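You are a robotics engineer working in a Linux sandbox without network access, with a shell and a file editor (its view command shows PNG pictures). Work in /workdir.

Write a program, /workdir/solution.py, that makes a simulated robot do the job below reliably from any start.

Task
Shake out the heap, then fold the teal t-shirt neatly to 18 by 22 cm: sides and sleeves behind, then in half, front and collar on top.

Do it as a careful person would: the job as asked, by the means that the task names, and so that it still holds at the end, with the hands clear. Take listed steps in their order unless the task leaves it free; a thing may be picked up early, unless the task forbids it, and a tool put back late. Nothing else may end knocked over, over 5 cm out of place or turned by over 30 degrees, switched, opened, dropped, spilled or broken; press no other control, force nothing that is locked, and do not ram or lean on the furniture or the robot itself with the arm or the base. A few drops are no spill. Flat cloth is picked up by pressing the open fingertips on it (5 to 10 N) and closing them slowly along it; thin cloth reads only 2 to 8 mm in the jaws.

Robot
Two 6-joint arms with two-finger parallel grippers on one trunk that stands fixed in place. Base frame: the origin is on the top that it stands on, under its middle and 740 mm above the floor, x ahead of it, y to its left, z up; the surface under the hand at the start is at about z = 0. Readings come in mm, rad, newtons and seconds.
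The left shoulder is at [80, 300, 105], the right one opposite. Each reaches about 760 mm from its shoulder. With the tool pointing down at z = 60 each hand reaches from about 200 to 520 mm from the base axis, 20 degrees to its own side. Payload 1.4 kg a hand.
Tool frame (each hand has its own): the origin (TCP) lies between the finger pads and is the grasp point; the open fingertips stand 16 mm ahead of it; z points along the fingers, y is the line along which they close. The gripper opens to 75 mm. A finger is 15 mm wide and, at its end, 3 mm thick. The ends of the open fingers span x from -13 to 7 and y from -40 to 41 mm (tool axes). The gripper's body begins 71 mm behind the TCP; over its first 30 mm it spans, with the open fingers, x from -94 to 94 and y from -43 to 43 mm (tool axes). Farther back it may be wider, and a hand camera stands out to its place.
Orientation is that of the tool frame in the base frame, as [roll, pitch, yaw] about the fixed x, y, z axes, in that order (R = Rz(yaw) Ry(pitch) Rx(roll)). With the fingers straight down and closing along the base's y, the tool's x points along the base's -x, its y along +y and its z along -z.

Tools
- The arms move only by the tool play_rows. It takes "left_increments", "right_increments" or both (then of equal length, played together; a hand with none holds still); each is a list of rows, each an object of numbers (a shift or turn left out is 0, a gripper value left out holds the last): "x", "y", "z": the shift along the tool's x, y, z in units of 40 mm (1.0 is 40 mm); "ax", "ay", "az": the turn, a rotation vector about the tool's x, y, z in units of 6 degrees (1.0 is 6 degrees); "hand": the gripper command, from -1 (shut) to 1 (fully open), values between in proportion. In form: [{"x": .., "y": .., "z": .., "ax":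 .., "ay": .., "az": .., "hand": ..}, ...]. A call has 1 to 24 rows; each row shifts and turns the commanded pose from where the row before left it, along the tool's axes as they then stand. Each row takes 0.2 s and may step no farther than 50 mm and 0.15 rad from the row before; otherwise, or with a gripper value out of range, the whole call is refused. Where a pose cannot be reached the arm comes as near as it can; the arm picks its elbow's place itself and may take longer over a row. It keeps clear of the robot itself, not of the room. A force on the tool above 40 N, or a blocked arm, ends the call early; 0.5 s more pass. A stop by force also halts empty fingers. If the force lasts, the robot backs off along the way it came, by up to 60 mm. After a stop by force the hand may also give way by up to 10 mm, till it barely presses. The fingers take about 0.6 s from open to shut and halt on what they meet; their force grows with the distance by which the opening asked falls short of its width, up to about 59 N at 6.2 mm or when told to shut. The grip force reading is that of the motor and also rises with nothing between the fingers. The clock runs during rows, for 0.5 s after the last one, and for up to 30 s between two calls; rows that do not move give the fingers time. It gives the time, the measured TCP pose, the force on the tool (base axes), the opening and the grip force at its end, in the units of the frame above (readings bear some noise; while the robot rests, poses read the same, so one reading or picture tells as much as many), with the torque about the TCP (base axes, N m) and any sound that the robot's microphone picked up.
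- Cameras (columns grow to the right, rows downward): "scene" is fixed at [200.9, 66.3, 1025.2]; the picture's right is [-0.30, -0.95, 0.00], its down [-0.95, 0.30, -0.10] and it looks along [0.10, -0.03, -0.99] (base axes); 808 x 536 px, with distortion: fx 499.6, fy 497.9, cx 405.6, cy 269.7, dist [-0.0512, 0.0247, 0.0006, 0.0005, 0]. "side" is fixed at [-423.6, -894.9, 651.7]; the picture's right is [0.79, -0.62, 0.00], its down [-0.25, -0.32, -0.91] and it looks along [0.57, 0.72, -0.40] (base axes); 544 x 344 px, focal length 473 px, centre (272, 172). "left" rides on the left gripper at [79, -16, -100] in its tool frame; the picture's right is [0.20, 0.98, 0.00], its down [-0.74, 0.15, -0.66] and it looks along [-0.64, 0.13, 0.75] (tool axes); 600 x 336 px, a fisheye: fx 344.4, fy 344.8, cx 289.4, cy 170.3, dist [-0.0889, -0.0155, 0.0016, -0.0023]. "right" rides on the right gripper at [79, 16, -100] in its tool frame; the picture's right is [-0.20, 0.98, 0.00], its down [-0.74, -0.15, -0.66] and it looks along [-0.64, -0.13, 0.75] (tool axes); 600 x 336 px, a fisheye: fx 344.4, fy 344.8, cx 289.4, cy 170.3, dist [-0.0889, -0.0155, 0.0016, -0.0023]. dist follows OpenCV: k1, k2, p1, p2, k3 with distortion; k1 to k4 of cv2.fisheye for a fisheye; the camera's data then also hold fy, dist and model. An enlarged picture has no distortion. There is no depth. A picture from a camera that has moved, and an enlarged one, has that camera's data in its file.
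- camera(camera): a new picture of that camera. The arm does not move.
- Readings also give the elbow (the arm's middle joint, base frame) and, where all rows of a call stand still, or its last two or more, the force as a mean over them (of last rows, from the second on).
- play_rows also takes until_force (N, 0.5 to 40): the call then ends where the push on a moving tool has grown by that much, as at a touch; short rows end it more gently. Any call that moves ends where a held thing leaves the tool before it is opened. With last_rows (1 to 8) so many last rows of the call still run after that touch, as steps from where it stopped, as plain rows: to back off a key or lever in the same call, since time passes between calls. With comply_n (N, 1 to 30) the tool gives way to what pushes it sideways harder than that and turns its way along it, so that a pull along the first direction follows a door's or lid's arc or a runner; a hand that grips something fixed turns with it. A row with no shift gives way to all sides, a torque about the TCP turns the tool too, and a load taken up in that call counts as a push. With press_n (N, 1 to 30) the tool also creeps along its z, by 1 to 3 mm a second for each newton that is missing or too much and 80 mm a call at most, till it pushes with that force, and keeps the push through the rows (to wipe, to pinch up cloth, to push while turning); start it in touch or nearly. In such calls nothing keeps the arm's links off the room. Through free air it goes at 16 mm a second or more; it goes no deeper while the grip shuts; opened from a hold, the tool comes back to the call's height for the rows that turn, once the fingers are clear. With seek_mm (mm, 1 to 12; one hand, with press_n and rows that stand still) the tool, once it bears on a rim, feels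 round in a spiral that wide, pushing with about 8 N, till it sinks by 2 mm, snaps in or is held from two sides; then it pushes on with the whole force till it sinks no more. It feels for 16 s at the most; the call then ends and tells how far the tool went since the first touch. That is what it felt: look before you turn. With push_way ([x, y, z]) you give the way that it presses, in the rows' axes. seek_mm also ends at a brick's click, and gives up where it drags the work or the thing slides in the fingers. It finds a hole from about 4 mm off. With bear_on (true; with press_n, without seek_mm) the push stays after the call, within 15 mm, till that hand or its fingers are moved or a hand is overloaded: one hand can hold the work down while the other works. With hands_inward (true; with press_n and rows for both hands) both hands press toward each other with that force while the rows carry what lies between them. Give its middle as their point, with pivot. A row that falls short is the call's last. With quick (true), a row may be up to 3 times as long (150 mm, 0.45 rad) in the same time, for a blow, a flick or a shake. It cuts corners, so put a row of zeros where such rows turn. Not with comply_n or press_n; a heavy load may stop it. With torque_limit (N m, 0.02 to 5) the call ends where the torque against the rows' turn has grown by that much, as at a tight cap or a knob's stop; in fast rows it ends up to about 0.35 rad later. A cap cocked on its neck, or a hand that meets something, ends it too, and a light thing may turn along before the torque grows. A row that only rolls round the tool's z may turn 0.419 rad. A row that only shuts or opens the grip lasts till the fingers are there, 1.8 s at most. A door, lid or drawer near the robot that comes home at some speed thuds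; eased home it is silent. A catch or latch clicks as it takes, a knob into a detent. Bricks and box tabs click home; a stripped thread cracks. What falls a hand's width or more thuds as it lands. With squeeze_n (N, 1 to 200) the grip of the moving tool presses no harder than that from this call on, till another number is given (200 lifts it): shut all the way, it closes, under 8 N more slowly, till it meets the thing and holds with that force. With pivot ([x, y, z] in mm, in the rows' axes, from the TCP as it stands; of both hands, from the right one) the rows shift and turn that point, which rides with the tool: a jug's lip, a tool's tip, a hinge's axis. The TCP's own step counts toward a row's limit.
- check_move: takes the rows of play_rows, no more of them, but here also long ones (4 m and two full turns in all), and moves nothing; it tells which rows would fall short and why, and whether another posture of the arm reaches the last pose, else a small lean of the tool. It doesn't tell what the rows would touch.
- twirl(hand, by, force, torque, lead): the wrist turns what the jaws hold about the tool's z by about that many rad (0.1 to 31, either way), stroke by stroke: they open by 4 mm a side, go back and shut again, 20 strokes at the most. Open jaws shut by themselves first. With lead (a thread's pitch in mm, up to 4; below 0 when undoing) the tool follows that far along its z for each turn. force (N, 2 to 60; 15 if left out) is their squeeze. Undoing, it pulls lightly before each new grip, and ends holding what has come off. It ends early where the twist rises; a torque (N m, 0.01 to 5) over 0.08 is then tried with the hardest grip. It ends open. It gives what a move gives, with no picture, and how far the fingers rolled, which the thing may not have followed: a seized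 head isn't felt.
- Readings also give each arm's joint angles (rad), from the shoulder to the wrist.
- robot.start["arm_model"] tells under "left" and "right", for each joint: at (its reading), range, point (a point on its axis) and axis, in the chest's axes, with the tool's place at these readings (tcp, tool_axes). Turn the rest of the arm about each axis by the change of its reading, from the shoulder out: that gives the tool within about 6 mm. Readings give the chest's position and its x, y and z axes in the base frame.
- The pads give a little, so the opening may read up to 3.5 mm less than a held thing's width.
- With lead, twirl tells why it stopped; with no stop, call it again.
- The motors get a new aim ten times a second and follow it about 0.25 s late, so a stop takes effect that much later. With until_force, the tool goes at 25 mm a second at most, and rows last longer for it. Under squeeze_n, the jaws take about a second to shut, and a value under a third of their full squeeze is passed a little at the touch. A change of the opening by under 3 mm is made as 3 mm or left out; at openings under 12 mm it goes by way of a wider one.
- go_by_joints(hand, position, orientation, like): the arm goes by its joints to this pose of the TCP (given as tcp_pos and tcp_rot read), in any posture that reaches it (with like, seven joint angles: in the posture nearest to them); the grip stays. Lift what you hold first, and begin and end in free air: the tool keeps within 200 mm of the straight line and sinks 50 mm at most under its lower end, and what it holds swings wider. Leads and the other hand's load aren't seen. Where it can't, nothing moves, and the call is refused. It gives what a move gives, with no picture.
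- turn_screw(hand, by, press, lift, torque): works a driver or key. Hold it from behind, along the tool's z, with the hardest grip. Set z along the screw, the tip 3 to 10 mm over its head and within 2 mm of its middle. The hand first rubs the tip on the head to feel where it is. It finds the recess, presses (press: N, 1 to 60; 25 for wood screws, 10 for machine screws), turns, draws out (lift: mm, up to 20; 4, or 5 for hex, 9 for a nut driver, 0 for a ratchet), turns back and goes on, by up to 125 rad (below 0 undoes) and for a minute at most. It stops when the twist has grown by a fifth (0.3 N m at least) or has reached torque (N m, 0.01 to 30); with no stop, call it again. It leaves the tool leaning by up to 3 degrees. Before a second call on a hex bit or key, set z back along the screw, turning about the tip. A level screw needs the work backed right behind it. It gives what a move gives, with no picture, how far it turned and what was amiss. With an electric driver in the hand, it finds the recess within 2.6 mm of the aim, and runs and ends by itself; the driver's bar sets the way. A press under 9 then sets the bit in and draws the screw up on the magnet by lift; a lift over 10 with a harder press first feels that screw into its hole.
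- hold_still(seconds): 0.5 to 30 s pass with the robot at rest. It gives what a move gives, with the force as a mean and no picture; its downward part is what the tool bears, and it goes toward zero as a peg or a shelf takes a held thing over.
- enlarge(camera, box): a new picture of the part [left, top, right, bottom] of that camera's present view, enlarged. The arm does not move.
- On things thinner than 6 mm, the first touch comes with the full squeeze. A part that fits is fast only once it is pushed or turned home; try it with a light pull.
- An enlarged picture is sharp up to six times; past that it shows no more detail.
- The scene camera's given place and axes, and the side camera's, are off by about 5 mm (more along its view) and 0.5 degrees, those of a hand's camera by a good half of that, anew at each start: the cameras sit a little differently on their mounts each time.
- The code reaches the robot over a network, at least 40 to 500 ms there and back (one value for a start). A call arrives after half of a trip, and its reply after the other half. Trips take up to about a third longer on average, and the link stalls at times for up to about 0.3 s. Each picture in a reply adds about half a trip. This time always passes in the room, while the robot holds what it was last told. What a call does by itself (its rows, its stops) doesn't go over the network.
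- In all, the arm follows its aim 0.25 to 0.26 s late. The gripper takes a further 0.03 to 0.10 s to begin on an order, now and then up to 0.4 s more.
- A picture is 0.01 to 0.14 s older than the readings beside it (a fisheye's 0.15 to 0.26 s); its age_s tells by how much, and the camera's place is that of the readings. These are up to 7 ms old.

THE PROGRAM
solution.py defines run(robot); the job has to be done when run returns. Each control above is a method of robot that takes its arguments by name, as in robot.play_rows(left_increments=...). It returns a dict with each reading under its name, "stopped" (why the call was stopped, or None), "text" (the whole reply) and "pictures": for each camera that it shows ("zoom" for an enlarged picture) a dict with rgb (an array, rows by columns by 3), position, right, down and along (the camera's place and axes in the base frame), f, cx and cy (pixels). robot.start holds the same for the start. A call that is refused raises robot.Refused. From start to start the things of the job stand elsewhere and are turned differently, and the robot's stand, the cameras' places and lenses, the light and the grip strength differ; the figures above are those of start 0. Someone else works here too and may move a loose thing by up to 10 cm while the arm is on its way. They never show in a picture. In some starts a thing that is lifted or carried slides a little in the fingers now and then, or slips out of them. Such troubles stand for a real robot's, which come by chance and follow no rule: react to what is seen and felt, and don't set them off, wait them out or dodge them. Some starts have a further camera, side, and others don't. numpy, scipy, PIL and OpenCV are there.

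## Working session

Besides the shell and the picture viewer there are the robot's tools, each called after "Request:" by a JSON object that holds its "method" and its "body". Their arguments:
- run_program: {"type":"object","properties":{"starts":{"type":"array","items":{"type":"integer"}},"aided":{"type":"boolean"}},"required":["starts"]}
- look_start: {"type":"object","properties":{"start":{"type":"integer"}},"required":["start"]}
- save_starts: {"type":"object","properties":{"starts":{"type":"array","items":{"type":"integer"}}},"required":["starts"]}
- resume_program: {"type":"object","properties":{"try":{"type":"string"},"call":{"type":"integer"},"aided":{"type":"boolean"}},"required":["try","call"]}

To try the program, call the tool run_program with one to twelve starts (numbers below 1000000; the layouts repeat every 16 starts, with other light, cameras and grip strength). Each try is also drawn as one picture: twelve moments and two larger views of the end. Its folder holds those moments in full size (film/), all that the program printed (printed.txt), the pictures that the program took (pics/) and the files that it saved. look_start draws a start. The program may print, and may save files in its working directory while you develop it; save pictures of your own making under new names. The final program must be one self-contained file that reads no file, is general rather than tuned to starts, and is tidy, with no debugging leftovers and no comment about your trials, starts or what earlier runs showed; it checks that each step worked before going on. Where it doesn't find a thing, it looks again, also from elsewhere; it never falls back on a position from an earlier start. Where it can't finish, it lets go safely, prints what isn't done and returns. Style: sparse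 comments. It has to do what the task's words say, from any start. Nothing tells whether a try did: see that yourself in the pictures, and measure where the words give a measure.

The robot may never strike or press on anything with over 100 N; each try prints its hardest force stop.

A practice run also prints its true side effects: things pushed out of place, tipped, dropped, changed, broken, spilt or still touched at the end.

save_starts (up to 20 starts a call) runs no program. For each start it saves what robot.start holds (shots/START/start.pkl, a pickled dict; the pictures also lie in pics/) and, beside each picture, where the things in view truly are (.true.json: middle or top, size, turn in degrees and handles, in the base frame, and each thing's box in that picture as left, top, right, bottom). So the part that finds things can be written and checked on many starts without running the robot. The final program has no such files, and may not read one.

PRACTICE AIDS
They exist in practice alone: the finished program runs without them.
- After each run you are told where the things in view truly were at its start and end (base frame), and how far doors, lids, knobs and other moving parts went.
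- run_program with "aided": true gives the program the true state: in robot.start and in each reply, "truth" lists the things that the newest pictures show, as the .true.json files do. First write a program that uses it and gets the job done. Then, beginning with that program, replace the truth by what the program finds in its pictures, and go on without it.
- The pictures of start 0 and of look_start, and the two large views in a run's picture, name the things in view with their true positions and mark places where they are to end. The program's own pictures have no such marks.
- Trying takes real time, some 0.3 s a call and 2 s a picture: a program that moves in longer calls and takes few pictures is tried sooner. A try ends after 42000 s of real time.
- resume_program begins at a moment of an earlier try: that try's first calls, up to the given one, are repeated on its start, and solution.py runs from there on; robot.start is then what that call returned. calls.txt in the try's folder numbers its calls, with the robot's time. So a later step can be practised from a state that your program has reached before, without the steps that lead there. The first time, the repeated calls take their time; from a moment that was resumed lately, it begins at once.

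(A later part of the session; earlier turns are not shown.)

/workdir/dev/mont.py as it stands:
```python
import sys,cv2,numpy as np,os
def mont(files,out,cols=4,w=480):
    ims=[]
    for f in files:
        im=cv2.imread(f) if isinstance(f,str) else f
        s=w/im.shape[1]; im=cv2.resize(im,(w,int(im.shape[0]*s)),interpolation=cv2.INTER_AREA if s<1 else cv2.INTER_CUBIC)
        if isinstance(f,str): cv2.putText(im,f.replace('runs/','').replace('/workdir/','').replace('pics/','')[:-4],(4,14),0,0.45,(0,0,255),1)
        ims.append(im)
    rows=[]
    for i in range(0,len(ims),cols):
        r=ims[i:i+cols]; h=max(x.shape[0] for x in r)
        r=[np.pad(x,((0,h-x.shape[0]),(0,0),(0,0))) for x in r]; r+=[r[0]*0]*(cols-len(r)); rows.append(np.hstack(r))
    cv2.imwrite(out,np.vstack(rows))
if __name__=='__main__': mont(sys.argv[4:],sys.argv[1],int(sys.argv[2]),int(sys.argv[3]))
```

View /workdir/dev/m.png

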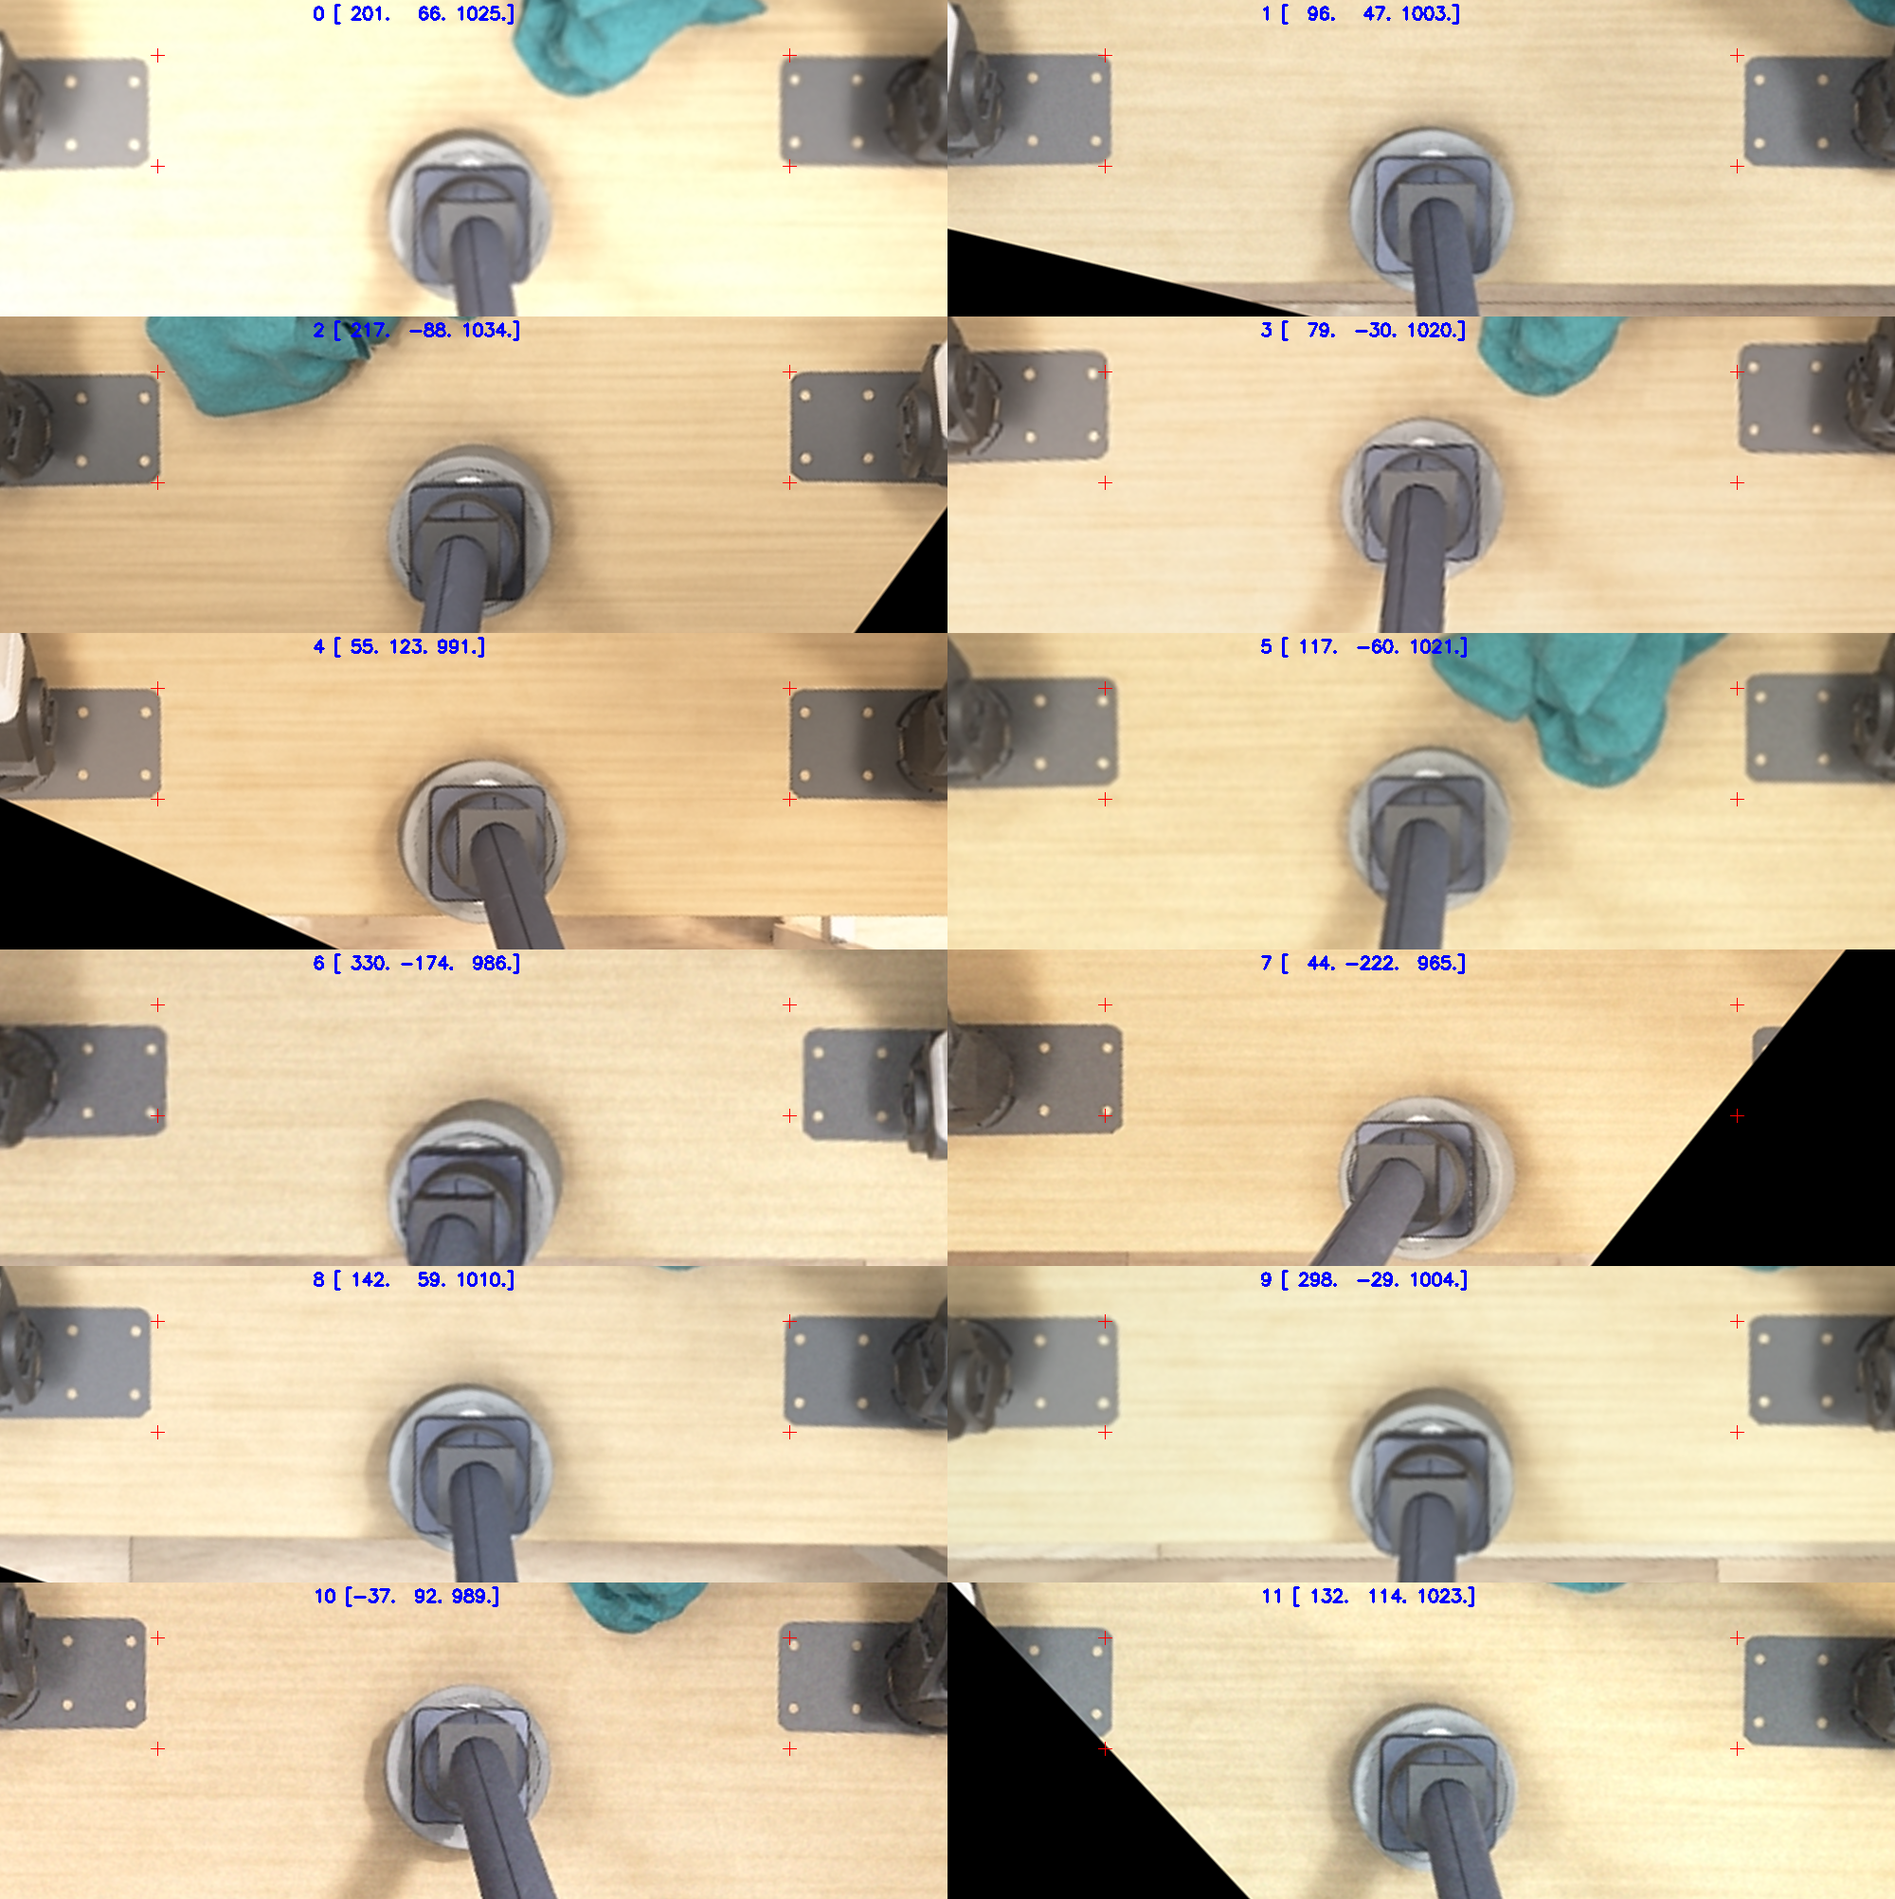

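```bash
cd /workdir; ls; ls dev runs; cat dev/part1.py
```

```text
dev
pics
runs
shots
solution.py
start0
dev:
__pycache__
all0.png
all1.png
exp2.py
fake.py
geo.py
lib0.py
lib1.py
lib2.py
m.png
m2.png
mont.py
o.png
part1.py

runs:
002_start1
003_start0
004_start0
004_start14
004_start2
004_start6
005_start0
005_start10
005_start11
005_start14
005_start15
005_start2
005_start3
005_start4
005_start5
005_start6
005_start7
005_start8
006_start0
007_start0
007_start14
007_start2
007_start4
007_start6
007_start9
008_start0
008_start3
008_start4
008_start5
"""Shake out a heaped t-shirt and fold it to 18 by 22 cm, front and collar on top.

Lengths are in mm in the base frame. Poses are those of the fingertips.
"""
from collections import namedtuple

import cv2
import numpy as np
from scipy.spatial.transform import Rotation

FOLDED_WIDTH, FOLDED_LENGTH = 180.0, 220.0

SIDES = ("left", "right")
SIGN = {"left": 1.0, "right": -1.0}
OTHER = {"left": "right", "right": "left"}
UP = np.array([0.0, 0.0, 1.0])

Pose = namedtuple("Pose", "tip axes gap", defaults=[None])


class Setback(Exception):
    """A step did not work out; the job goes on from what is then seen and felt."""


def unit(vector):
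    return np.asarray(vector, float) / max(np.linalg.norm(vector), 1e-9)


def angle(vector):
    return np.arctan2(vector[1], vector[0])


def heading(turn):
    return np.array([np.cos(turn), np.sin(turn)])


def spin(vector):
    return cv2.Rodrigues(np.asarray(vector, float))[0]


def at(xy, z):
    return np.array([xy[0], xy[1], z], float)


# ---------------------------------------------------------------- arm geometry

UPPER_ARM, FOREARM, WRIST, ELBOW_BEND = 264.0, 252.3, 74.0, 0.2403
TCP_TO_TIP = np.array([-3.0, 0.0, 16.0])
TIP_TO_WRIST = np.array([-41.0, 0.0, -182.3])
# Balls round fingertips, fingers, rail, motor and camera, then wrist motor, wrist and elbow.
HAND_BALLS = np.array([[0, 0, -12], [-27, 0, -51], [-59, 0, -100], [-41, 0, -156], [82, 0, -116]], float)
RADII = np.array([25, 34, 42, 33, 26, 36, 38, 48], float)
NEAREST_WALL = 548.0


def shoulder(side):
    return np.array([60.0, 300.0 * SIGN[side], 105.0])


def azimuth(side, point):
    return angle(np.asarray(point)[:2] - shoulder(side)[:2])


def tool_axes(toward, tilt):
    """Fingers tilted from straight down toward a heading; they close level, across it."""
    return spin(UP * toward) @ spin([0.0, np.pi - tilt, 0.0])


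def posture(side, tip, axes):
    """How far the joints are from their ends, and the centres of the arm's balls."""
    wrist, root, fingers = tip + axes @ TIP_TO_WRIST, shoulder(side), axes[:, 2]
    q1 = azimuth(side, wrist)
    out, across = at(heading(q1), 0), at(heading(q1 + np.pi / 2), 0)
    pitch = (np.arctan2(fingers @ out, fingers[2]) + 0.4 * np.pi) % (2 * np.pi) - 0.4 * np.pi
    link = out * np.sin(pitch) + UP * np.cos(pitch)
    inner = out * np.cos(pitch) - UP * np.sin(pitch)
    joint = wrist - WRIST * link
    ahead, above = (joint - root) @ out - 20, joint[2] - root[2]
    reach = np.hypot(ahead, above)
    bend = np.arccos(np.clip((reach**2 - UPPER_ARM**2 - FOREARM**2) / (2 * UPPER_ARM * FOREARM), -1, 1))
    q2 = np.arctan2(ahead, above) - np.arctan2(FOREARM * np.sin(bend), UPPER_ARM + FOREARM * np.cos(bend))
    q3 = bend + ELBOW_BEND
    q5 = np.arcsin(np.clip(fingers @ across, -1, 1))
    q6 = np.arctan2(axes[:, 0] @ np.cross(fingers, inner), axes[:, 0] @ inner)
    slack = min((UPPER_ARM + FOREARM - reach) / 150, q2 + 1.536, 2.059 - q2, 3.054 - q3,
                1.536 - abs(pitch - q2 - q3), 1.536 - abs(q5), 2.059 - abs(q6), 2.0 - abs(q1))
    elbow = root + 20 * out + UPPER_ARM * (out * np.sin(q2) + UP * np.cos(q2))
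    return slack, np.vstack([HAND_BALLS @ axes.T + tip, wrist - 72 * inner, joint, elbow]), q6


def room(side, tip, axes, wall):
    """Least leeway to joint ends, wall, table, camera post and arm base (rad, or 100 mm)."""
    slack, balls, _ = posture(side, tip, axes)
    low = balls[:, 2] < 170
    gaps = [wall - (balls[1:, 0] + RADII[1:]).max(), wall - tip[0] - 8,
            (balls[2:, 2] - RADII[2:]).min() + 8,
            (np.hypot(*balls[:, :2].T) - RADII)[low].min(initial=999) - 50,
            (np.hypot(*(balls - shoulder(side))[:, :2].T) - RADII)[low].min(initial=999) - 65,
            np.hypot(*(tip - shoulder(side))[:2]) - 125]
    return min(slack, min(gaps) / 100)


def between(balls, others):
    return (np.linalg.norm(balls[:, None] - others, axis=2) - RADII[:, None] - RADII).min()


def leant(side, tip, axes, wall, need):
    """The axes, leant in the arm's plane as little as gives the leeway needed."""
    hinge = at(heading(azimuth(side, tip) - np.pi / 2), 0)
    best, most = axes, -np.inf
    for lean in sorted(np.arange(-0.8, 2.2, 0.04), key=abs):
        tried = spin(hinge * lean) @ axes
        leeway = room(side, tip, tried, wall)
        if leeway >= need:
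            return tried
        if leeway > most + 0.004:
            best, most = tried, leeway
    return best


def pinch_axes(side, xy, closing, wall, neighbour=None, play=0.5):
    """Best axes for a pinch that closes along about this heading, or None if out of reach.

    neighbour maps this arm's balls to those of the other arm.
    """
    tip, best, least = at(xy, 0), None, np.inf
    for off in np.linspace(-play, play, 5):
        for toward in (closing + off - np.pi / 2, closing + off + np.pi / 2):
            for tilt in np.radians([0, 7, 14, 21, 28, 34, -7, -14, -21, -28]):
                axes = tool_axes(toward, tilt)
                _, balls, roll = posture(side, tip, axes)
                cost = abs(tilt) + 0.15 * abs(roll) + 1.5 * abs(off)
                if cost > least:
                    continue
                leeway = min(room(side, tip, axes, wall), posture(side, tip + 40 * UP, axes)[0])
                if neighbour:
                    leeway = min(leeway, between(balls, neighbour(balls)) / 200)
                cost += 20 * max(0.0, 0.12 - leeway)
                if leeway > 0.02 and cost < least:
                    best, least = axes, cost
    return best


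# ---------------------------------------------------------------- moving

class Arms:
    """Plays way points as rows and keeps track of the commanded poses."""

    def __init__(self, robot):
        self.robot, self.state = robot, robot.start
        self.wall = NEAREST_WALL
        self.aim = {side: self.pose(side) for side in SIDES}

    def pose(self, side):
        axes = Rotation.from_euler("xyz", self.state[side + "_tcp_rot"]).as_matrix()
        return Pose(np.array(self.state[side + "_tcp_pos"]) + axes @ TCP_TO_TIP, axes)

    def tip(self, side):
        return self.pose(side).tip

    def lag(self, side):
        return self.aim[side].tip - self.tip(side)

    def balls(self, side):
        return posture(side, *self.pose(side)[:2])[1]

    def holds(self, side):
        return 0.5 < self.state[side + "_opening"] < 20

    def free(self, side, tip, gap=None):
        """A pose with the fingers in the arm's plane, as steep as it can hold them there."""
        tip = np.array(tip, float)
        return Pose(tip, leant(side, tip, tool_axes(azimuth(side, tip), 0), self.wall, 0.1), gap)

    def like(self, side, tip, axes=None, gap=None):
        """A pose with the given or present axes, leant only if the place calls for it."""
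        tip = np.array(tip, float)
        return Pose(tip, leant(side, tip, self.aim[side].axes if axes is None else axes, self.wall, 0.02), gap)

    def parked(self, side, gap=None):
        return self.free(side, [290, 410 * SIGN[side], 165], gap)

    def pair(self, x, half_span, z, middle=0.0, **pace):
        return {**{side: self.free(side, [x, middle + half_span * SIGN[side], z]) for side in SIDES}, **pace}

    def path(self, steps):
        """Poses row by row. A step holds a pose per side, and "rows" or "pace" in mm a row."""
        sides = [side for side in SIDES if any(side in step for step in steps)]
        poses = {side: [self.aim[side]] for side in sides}
        for step in steps:
            legs = {}
            for side in sides:
                start = poses[side][-1]._replace(gap=None)
                end = step.get(side, start)
                turn = Rotation.from_matrix(start.axes.T @ end.axes).as_rotvec()
                legs[side] = start, end, turn
            rows = step.get("rows") or int(np.ceil(max(
                max(np.linalg.norm(end.tip - start.tip) / step.get("pace", 70), np.linalg.norm(turn) / 0.24, 1)
                for start, end, turn in legs.values())))
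            for side, (start, end, turn) in legs.items():
                for share in np.arange(1, rows) / rows:
                    tip, axes = start.tip + (end.tip - start.tip) * share, start.axes @ spin(turn * share)
                    poses[side].append(self.like(side, tip, axes, end.gap) if side in step else start)
                poses[side].append(end)
        return {side: row_poses[1:] for side, row_poses in poses.items()}

    def row(self, side, pose):
        tip, axes, _ = self.aim[side]
        turn = Rotation.from_matrix(axes.T @ pose.axes).as_rotvec()
        turn *= min(1, 0.44 / (np.linalg.norm(turn) + 1e-9))
        turned = axes @ spin(turn)
        tcp = tip - axes @ TCP_TO_TIP
        shift = axes.T @ (pose.tip - turned @ TCP_TO_TIP - tcp)
        shift *= min(1, 148 / (np.linalg.norm(shift) + 1e-9))
        self.aim[side] = Pose(tcp + axes @ shift + turned @ TCP_TO_TIP, turned)
        row = dict(zip(("x", "y", "z", "ax", "ay", "az"), np.r_[shift / 40, np.degrees(turn) / 6].tolist()))
        if pose.gap is not None:
            row["hand"] = pose.gap / 37.5 - 1
        return row, np.linalg.norm(shift) > 49.5 or np.linalg.norm(turn) > 0.148

    def move(self, *steps, holding=()):
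        """Go through the steps; raises Setback if stopped, short of the end, or empty-handed."""
        path = self.path(steps)
        for first in range(0, len(next(iter(path.values()))), 24):
            rows = {side: [self.row(side, pose) for pose in poses[first:first + 24]] for side, poses in path.items()}
            self.state = self.robot.play_rows(
                quick=any(long for part in rows.values() for _, long in part),
                **{side + "_increments": [row for row, _ in part] for side, part in rows.items()})
            for side in SIDES:
                if self.state["stopped"] or side + " hand out of reach" in self.state["text"]:
                    self.aim[side] = self.pose(side)
            if self.state["stopped"]:
                raise Setback(f"a move was stopped: {self.state['stopped']}")
        for side, poses in path.items():
            if np.linalg.norm(self.aim[side].tip - poses[-1].tip) > 30:
                raise Setback(f"the {side} hand fell short")
        for side in holding:
            if not self.holds(side):
                raise Setback(f"the {side} hand holds no cloth")


# ---------------------------------------------------------------- seeing

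CORNER = np.array([-40.0, -520.0])  # place of the top view's first pixel; a pixel is 1 mm
VIEW_SHAPE = (700, 1040)
CLOTH_HEIGHT = 5.0


def disc(radius):
    return cv2.getStructuringElement(cv2.MORPH_ELLIPSE, (2 * radius + 1, 2 * radius + 1))


def project(picture, points):
    rays = (points - picture["position"]) @ np.array([picture["right"], picture["down"], picture["along"]]).T
    x, y = rays[..., 0] / rays[..., 2], rays[..., 1] / rays[..., 2]
    k1, k2, p1, p2, k3 = picture.get("dist") or [0] * 5
    r2 = x * x + y * y
    gain = 1 + r2 * (k1 + r2 * (k2 + r2 * k3))
    x, y = x * gain + 2 * p1 * x * y + p2 * (r2 + 2 * x * x), y * gain + p1 * (r2 + 2 * y * y) + 2 * p2 * x * y
    return np.dstack([picture["cx"] + picture["f"] * x,
                      picture["cy"] + picture.get("fy", picture["f"]) * y]).astype(np.float32)


class Overhead:
    """Turns the scene camera's pictures into top views, set right by the arms' base plates."""

    def __init__(self, picture):
        self.eye = np.array(picture["position"])
        self.set_up(picture, 0, 1)
        grey = self.top_view(picture).mean(axis=2, dtype=np.float32)
        plates = [found for found in (self.find_plate(grey, SIGN[side]) for side in SIDES) if found]
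        if plates:
            (true, seen), (true_2, seen_2) = plates[0], plates[-1]
            scale = (seen - seen_2) / (true - true_2) if len(plates) == 2 else 1
            self.set_up(picture, seen - true * scale, scale)
        self.table_edge = self.find_edge(self.top_view(picture))

    def set_up(self, picture, shift, scale):
        x, y = np.indices(VIEW_SHAPE) + CORNER[:, None, None]
        seen = (x + 1j * y) * scale + shift
        self.lookup = project(picture, np.dstack([seen.real, seen.imag, np.full(VIEW_SHAPE, CLOTH_HEIGHT)]))
        self.covered = ((self.lookup > 1) & (self.lookup < np.array(picture["rgb"].shape[1::-1]) - 2)).all(axis=2)

    def top_view(self, picture):
        return cv2.remap(picture["rgb"], self.lookup, None, cv2.INTER_CUBIC, borderMode=cv2.BORDER_REPLICATE)

    def find_plate(self, grey, sign, reach=28):
        """True and seen place of a base plate's inner end, as complex numbers."""
        x, y = np.mgrid[15:106, 188:237]
        plate = (abs(x - 60) <= 34) & (y >= 200) & (np.hypot(abs(x - 60) - 20, y - 210) > 3)
        pattern = cv2.GaussianBlur(np.float32(~plate), (0, 0), 1.2)[:, ::int(sign)]
        row, column = int(15 - CORNER[0]) - reach, int(min(188 * sign, 236 * sign) - CORNER[1]) - reach
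        window = np.s_[row:row + 91 + 2 * reach, column:column + 49 + 2 * reach]
        match = cv2.matchTemplate(grey[window], np.ascontiguousarray(pattern), cv2.TM_CCOEFF_NORMED)
        down, across = np.unravel_index(match.argmax(), match.shape)
        if match.max() < 0.8 or self.covered[window][down:down + 91, across:across + 49].mean() < 0.85:
            return None
        true = complex(60, 205 * sign)
        return true, true + complex(down - reach, across - reach)

    def find_edge(self, top):
        """The table's far edge: the nearest sharp line of change that runs right across."""
        strip = np.s_[:, int(-170 - CORNER[1]):int(170 - CORNER[1])]
        shade = np.log(cv2.GaussianBlur(top, (0, 0), 1.0)[strip] + 20.0)
        change = np.linalg.norm(np.median(shade[6:] - shade[:-6], axis=1), axis=1)
        x = np.arange(len(change)) + 3 + CORNER[0]
        ends = (x > 330) & ((change > 0.2) | (self.covered[strip][3:-3].mean(axis=1) < 0.6))
        return x[ends].min(initial=620) + 3


class View:
    """The shirt's silhouette in a top view, and what the arms hide."""

    def __init__(self, overhead, picture, arms):
        self.top = overhead.top_view(picture)
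        red, green, _ = cv2.split(cv2.GaussianBlur(np.float32(self.top), (0, 0), 1.0))
        teal = np.uint8(((green - red) / (green + red + 20) > 0.13) & overhead.covered)
        outlines = cv2.findContours(cv2.morphologyEx(teal, cv2.MORPH_OPEN, disc(2)),
                                    cv2.RETR_EXTERNAL, cv2.CHAIN_APPROX_NONE)[0]
        outlines = sorted((line for line in outlines if cv2.contourArea(line) > 1500), key=cv2.contourArea)
        self.cloth = cv2.drawContours(np.zeros_like(teal), outlines, -1, 1, cv2.FILLED)
        self.points = np.argwhere(self.cloth) + CORNER
        self.outline = np.vstack([np.zeros((0, 2))] + [line[:, 0, ::-1] for line in outlines]) + CORNER
        self.print_area = int((cv2.erode(self.cloth, disc(6)) > teal).sum())

        hidden = np.uint8(~overhead.covered)
        for side in SIDES:
            balls = np.vstack([arms.balls(side), shoulder(side)])
            gain = (overhead.eye[2] - CLOTH_HEIGHT) / (overhead.eye[2] - balls[:, 2])
            pixels = (overhead.eye[:2] + (balls - overhead.eye)[:, :2] * gain[:, None] - CORNER)[:, ::-1]
            for a, b, radius in ((0, 1, 22), (1, 2, 45), (2, 3, 40), (4, 4, 28), (3, 5, 38), (3, 6, 38),
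                                 (6, 7, 40), (7, 7, 55), (7, 8, 42)):
                cv2.line(hidden, *(tuple(map(int, pixels[end])) for end in (a, b)), 1, int(2 * radius * gain[b]))
        self.hidden = hidden > self.cloth

    @staticmethod
    def sample(image, points):
        index = np.clip(np.round(points - CORNER).astype(int), 0, np.array(VIEW_SHAPE) - 1)
        return image[index[..., 0], index[..., 1]]

    def inward(self, place):
        return unit(self.points[np.hypot(*(self.points - place).T) < 45].mean(axis=0) - place)

    def corners(self, merit, depth):
        """Pinch places and closing headings at the outline's points of most merit, best first."""
        merit = merit - 1000 * self.sample(cv2.dilate(np.uint8(self.hidden), disc(4)), self.outline).astype(float)
        for _ in range(6):
            place = self.outline[merit.argmax()]
            inward = self.inward(place)
            yield place + depth * inward, angle(inward) + np.pi / 2
            merit = np.where(np.hypot(*(self.outline - place).T) < 70, -np.inf, merit)

    def sharpness(self):
        return 0.5 - self.sample(cv2.GaussianBlur(np.float32(self.cloth), (0, 0), 15), self.outline)

    def lobes(self, shun=None):
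        """Parts that stick out of the heap and are wide enough to pinch by themselves."""
        bulk = cv2.morphologyEx(self.cloth, cv2.MORPH_OPEN, disc(48))
        wide = cv2.dilate(cv2.morphologyEx(self.cloth, cv2.MORPH_OPEN, disc(14)), disc(2))
        if bulk.any():
            merit = self.sample(cv2.distanceTransform(1 - bulk, cv2.DIST_L2, 5), self.outline)
        else:
            merit = np.hypot(*(self.outline - self.points.mean(axis=0)).T)
        merit = (merit + 150 * self.sharpness()) * self.sample(wide, self.outline)
        if shun is not None:
            merit = merit - 500 * (np.hypot(*(self.outline - shun[:2]).T) < 100)
        return self.corners(merit, 15)

    def tail(self, hand):
        merit = np.hypot(*(self.outline - hand[:2]).T) + 150 * self.sharpness()
        return next(self.corners(merit, 15))

    def hanging_corners(self, left, right):
        along = unit(left[:2] - right[:2])
        offset = self.outline - (left[:2] + right[:2]) / 2
        depth = abs(offset @ [along[1], -along[0]])
        merit = depth + 0.35 * abs(offset @ along) + 200 * self.sharpness()
        return self.corners(merit - 300 * (depth < 0.6 * depth.max()), 15)

    def square_end(self):
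        """Left and right corner of a hem-like square end that faces the robot, and how well it fits."""
        signs = np.where(self.cloth, 1.0, -1.0) * ~self.hidden
        signs = np.pad(np.float32(signs[::4, ::4]), 50)
        x, y = 4.0 * np.mgrid[-50:51, -50:51]
        best = (-1.0, None)
        for turn in np.radians(np.arange(-40, 41, 2.5)):
            ahead, across = heading(turn), heading(turn + np.pi / 2)
            deep, wide = x * ahead[0] + y * ahead[1], abs(x * across[0] + y * across[1])
            for half in (135, 143, 151, 159):
                inside = np.minimum(deep, half - wide)
                pattern = np.float32(np.sign(inside) * (abs(abs(inside) - 12) < 8) * (deep < 110))
                match = cv2.matchTemplate(signs, pattern / abs(pattern).sum(), cv2.TM_CCORR)
                if match.max() > best[0]:
                    middle = 4 * np.array(np.unravel_index(match.argmax(), match.shape)) + CORNER
                    best = match.max(), {side: middle + SIGN[side] * half * across for side in SIDES}
        return best[1], best[0]

    def differs(self, earlier):
        both = ~self.hidden & ~earlier.hidden
        changed = cv2.erode(np.uint8((self.cloth != earlier.cloth) & both), disc(5))
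        return changed.sum() > 600


class Frame:
    """Axes of the shirt lying lengthwise: u from the collar toward the hem, v to the left."""

    def __init__(self, view, table_edge, skip):
        """Fits the two sides, leaving out the first skip mm at the collar's end."""
        near, far = view.points[:, 0].min(), min(view.points[:, 0].max(), table_edge)
        x = np.arange(near + skip, far - 25)
        if len(x) < 50:
            raise Setback("the shirt does not lie lengthwise")
        rows = view.cloth[(x - CORNER[0]).astype(int)]
        left, right = VIEW_SHAPE[1] - rows[:, ::-1].argmax(axis=1) + CORNER[1], rows.argmax(axis=1) + CORNER[1]
        slope, offset = np.polyfit(x, (left + right - 1) / 2, 1)
        self.along, self.across = unit([1, slope]), unit([-slope, 1])
        self.origin = np.array([0.0, offset])
        self.origin = self.world(np.percentile(self.local(view.points)[:, 0], 0.05), 0)
        self.width = np.median(left - right) * self.along[0]
        self.uneven = np.percentile(abs(left - right - self.width), 85)
        u, v = self.local(view.points).T
        self.length = np.percentile(u[abs(v) < 60], 99.7)

    def local(self, points):
        return (points - self.origin) @ np.array([self.along, self.across]).T

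    def world(self, u, v):
        return self.origin + u * self.along + v * self.across

    def reach(self, view, side, first, last):
        """The outline's point farthest to one side between two stations, as (u, distance)."""
        u, v = self.local(view.outline).T
        out = np.where((u >= first) & (u <= last), v * SIGN[side], -np.inf)
        if not np.isfinite(out.max()):
            raise Setback("the shirt is not where it lay")
        return u[out > out.max() - 3].mean(), out.max()
```

```bash
cd /workdir; cat /tmp/a.py; cat dev/exp2.py; cat dev/fake.py
```

```text
import sys,time; sys.path.insert(0,'dev')
from part1 import *
from mont import mont
import pickle,json
class R: pass
ims=[]
for s in range(16):
    st=pickle.load(open(f'shots/{s}/start.pkl','rb')); p=st['pictures']['scene']; r=R(); r.start=st
    t0=time.time(); o=Overhead(p); t1=time.time(); A=Arms(r); v=View(o,p,A); t2=time.time()
    tr=[t for t in json.load(open(f'shots/{s}/pics/000_scene.true.json'))['things'] if 'shirt' in t['name']][0]
    L=list(v.lobes()); t3=time.time()
    g=o.top_view(p).mean(axis=2,dtype=np.float32); pl=[o.find_plate(g,k) for k in (1,-1)]
    print(s,'edge',o.table_edge,'plates',[None if q is None else q[1]-q[0] for q in pl],'lobe',np.round(L[0][0]),'S',np.round(L[0][0]-tr['own_corners'][2][:2]),'area',len(v.points),[pinch_axes(k,*L[0],548) is not None for k in SIDES],'t %.2f %.2f %.2f'%(t1-t0,t2-t1,t3-t2))
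    im=v.top.copy(); im[v.hidden]//=2
    for i,(xy,c) in enumerate(L[:2]): cv2.line(im,*[tuple((xy+k*22*heading(c)-CORNER)[::-1].astype(int)) for k in(1,-1)],(255,255*(i==0),0),3)
    im[int(o.table_edge-CORNER[0])-1:int(o.table_edge-CORNER[0])+1]=(255,0,0)
    ims.append(im[::-1,::-1,::-1].copy())
mont(ims,'dev/m.png',4,500)
import sys; sys.path.insert(0,'/workdir/dev')
from lib2 import *
def shake(w,n=2,amp=110):
    low={k:(v[0]+[0,0,-amp],v[1],None) for k,v in w.items() if k in SIDES}
    return [dict(low,n=1),dict({k:w[k] for k in low},n=1)]*n
def both(b,x,D,z,g=None,**kw): return dict({k:b.air(k,[x,SGN[k]*D,z],g) for k in SIDES},**kw)
def stretch(b,D,x,z,most):
    while D<most:
        T=(b.last['left_force'][1]-b.last['right_force'][1])/2; e=2*D-(b.pos('left')[1]-b.pos('right')[1]); b.log('tension',D,round(T,1),round(e,1))
        if e>16: break
        D+=12; b.go(both(b,x,D,z),tag='stretch')
    return (b.pos('left')[1]-b.pos('right')[1])/2
def run(robot):
    b=Bot(robot); no=start_no(); style=[0,2,4,6,9,14].index(no)%3
    b.go({k:b.park(k) for k in SIDES})
    m=b.look('heap',z=15); tip,inw=lobe_of(m)
    k='left' if tip[1]>0 else 'right'
    b.pinch({k:(tip+inw*15,ang(inw)+np.pi/2)},width=50,style=style)
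    for cyc in range(3):
        sg=SGN[k]; o=OTHER[k]; p=b.cmd[k][0]
        w1={k:b.air(k,[max(p[0],200),p[1]*0.8,170])}; w2={k:b.air(k,[260,-40*sg,380])}; w3={k:b.air(k,[260,-200*sg,540])}
        if cyc:
            w1[o]=b.air(o,[280,-300*sg,200]); w2[o]=b.air(o,[290,-330*sg,260],1.0); w3[o]=b.park(o)
        b.go(w1,w2,w3,*shake({k:w3[k]}),dict(n=2),tag='up')
        b.go({k:b.air(k,[260,-200*sg,480])},{k:b.air(k,[270,60*sg,270])},{k:b.air(k,[280,310*sg,100])},step=60,tag='drag')
        m=b.look(f'drag{cyc}',zoom=True)
        tip,inw=tail_of(m,b.pos(k)[:2]); L=np.linalg.norm(np.r_[tip+inw*15,0]-b.pos(k)); b.log('length',L)
        b.pinch({o:(tip+inw*15,ang(inw)+np.pi/2)},width=45,style=style)
        k=o
        if L>390: break
    for rep in range(3):
        D=L/2-5; p={k:b.cmd[k][0] for k in SIDES}
        w={k:b.air(k,[max(p[k][0],230),p[k][1],130]) for k in SIDES}
        b.go(w,both(b,330,D-15,280),both(b,330,D,430),tag='two up')
        D=stretch(b,D,330,430,240)
        x0=60+np.sqrt(max(185**2-(300-D)**2,90**2))
        top=both(b,330,D,430)
        b.go(*shake(top),dict(n=1),both(b,x0,D,370,step=50),both(b,x0+10,D,290,n=1),both(b,380,D,130,step=50),both(b,440,D,60,step=40),tag='lay')
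        m=b.look(f'lay{rep}',zoom=True)
        C=np.array(b.truth['own_corners']); near=[int(np.argmin(np.linalg.norm(C-b.pos(k),axis=1))) for k in SIDES]
        if b.truth['lies_open']>0.6 or rep==2: break
        tip,inw,t=hanging_corner(m,b.pos('right')[:2],b.pos('left')[:2]); free='left' if t>0 else 'right'
        L=min(np.linalg.norm(np.r_[tip+inw*15,0]-b.pos(OTHER[free])),430)
        b.go({free:(*b.cmd[free],0.2)},tag='let go')
        b.pinch({free:(tip+inw*15,ang(inw)+np.pi/2)},width=40,style=style,before=[{free:b.air(free,b.cmd[free][0]+[-20,30*SGN[free],80])}])
    b.go({k:(*b.cmd[k],0.2) for k in SIDES},tag='let go')
    b.go(both(b,420,D+40,150,1.0),{k:b.park(k) for k in SIDES},tag='park')
    m=b.look('open',zoom=True)
    C=np.array(b.truth['own_corners'])[:2,:2]; C=C[np.argsort(-C[:,1])]; T={}
    for k,c in zip(SIDES,C):
        inw=inward(m,c); T[k]=(c+inw*20,ang(inw)+np.pi/2)
    b.pinch(T,width=40,style=style)
    D=120; p={k:b.cmd[k][0] for k in SIDES}
    b.go({k:b.air(k,[max(p[k][0],230),p[k][1],130]) for k in SIDES},both(b,330,D,300),both(b,330,D,480),tag='hem up')
    D=stretch(b,D,330,480,180)
    top=both(b,330,D,480)
    if no in (0,2,4): way=[both(b,140,D,440,step=50),both(b,150,D,350,n=2),both(b,380,D,110,step=50),both(b,470,D,35,step=40)]
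    else: way=[both(b,490,D,440,step=50),both(b,480,D,350,n=2),both(b,230,D,110,step=50),both(b,120,D,30,step=40)]
    b.go(*shake(top),dict(n=1),*way,tag='lay')
    b.look('laid')
    b.go({k:(*b.cmd[k],0.2) for k in SIDES},tag='let go')
    b.go({k:b.air(k,b.cmd[k][0]+[0,25*SGN[k],90]) for k in SIDES},{k:b.park(k,1.0) for k in SIDES},tag='park')
    b.look('flat',zoom=True,extra=['side'])
"""kinematic stand-in: catches coding errors and unreachable rows before a slow run"""
import sys,os,pickle,runpy,numpy as np,tempfile,json
sys.path.insert(0,'/workdir/dev')
from lib0 import ik,Rot
class Fake:
    class Refused(Exception): pass
    def __init__(s,no):
        s.start=pickle.load(open(f'/workdir/shots/{no}/start.pkl','rb')); s.tr=json.load(open(f'/workdir/shots/{no}/pics/000_scene.true.json'))['things']; s.start['truth']=s.tr
        s.p={k:np.array(s.start[k+'_tcp_pos']) for k in('left','right')}; s.R={k:Rot.from_euler('xyz',s.start[k+'_tcp_rot']).as_matrix() for k in s.p}; s.t=0; s.g={k:75 for k in s.p}
    def reply(s):
        r={'stopped':None,'text':'clock','clock':s.t,'pictures':{},'truth':s.tr}
        for k in s.p: r.update({k+'_tcp_pos':list(s.p[k]),k+'_tcp_rot':list(Rot.from_matrix(s.R[k]).as_euler('xyz')),k+'_force':[0,0,0],k+'_opening':s.g[k],k+'_finger_force':0})
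        return r
    def play_rows(s,quick=False,**kw):
        for k in s.p:
            rows=kw.get(k+'_increments')
            if not rows: continue
            assert len(rows)<=24; n=len(rows)
            for row in rows:
                d=np.array([row.get(a,0) for a in 'xyz'])*40; w=np.radians(6)*np.array([row.get(a,0) for a in('ax','ay','az')])
                f=3 if quick else 1
                assert np.linalg.norm(d)<=50*f and np.linalg.norm(w)<=0.15*f,(d,w); assert abs(row.get('hand',0))<=1
                s.p[k]=s.p[k]+s.R[k]@d; s.R[k]=s.R[k]@Rot.from_rotvec(w).as_matrix()
                if 'hand' in row: s.g[k]=max(4,(row['hand']+1)*37.5)
                m,q,pt=ik(k,s.p[k],s.R[k])
                if m<0: print('   FAKE unreachable',k,np.round(s.p[k]),np.round(q,2),round(m,2))
        s.t+=0.2*n+0.7; return s.reply()
    def check_move(s,**kw):
        assert all(len(v)<=24 for v in kw.values() if isinstance(v,list)); return s.reply()
    def hold_still(s,seconds): s.t+=seconds; return s.reply()
    def camera(s,camera): r=s.reply(); r['pictures'][camera]=s.start['pictures'][camera]; s.t+=.3; return r
    def enlarge(s,camera,box): r=s.reply(); r['pictures']['zoom']=s.start['pictures'][camera]; s.t+=.3; return r
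if __name__=='__main__':
    for no in map(int,sys.argv[1:]):
        d=f'/tmp/fake/x_start{no}'; os.makedirs(d,exist_ok=True); os.chdir(d)
        runpy.run_path('/workdir/solution.py')['run'](Fake(no%16))
```

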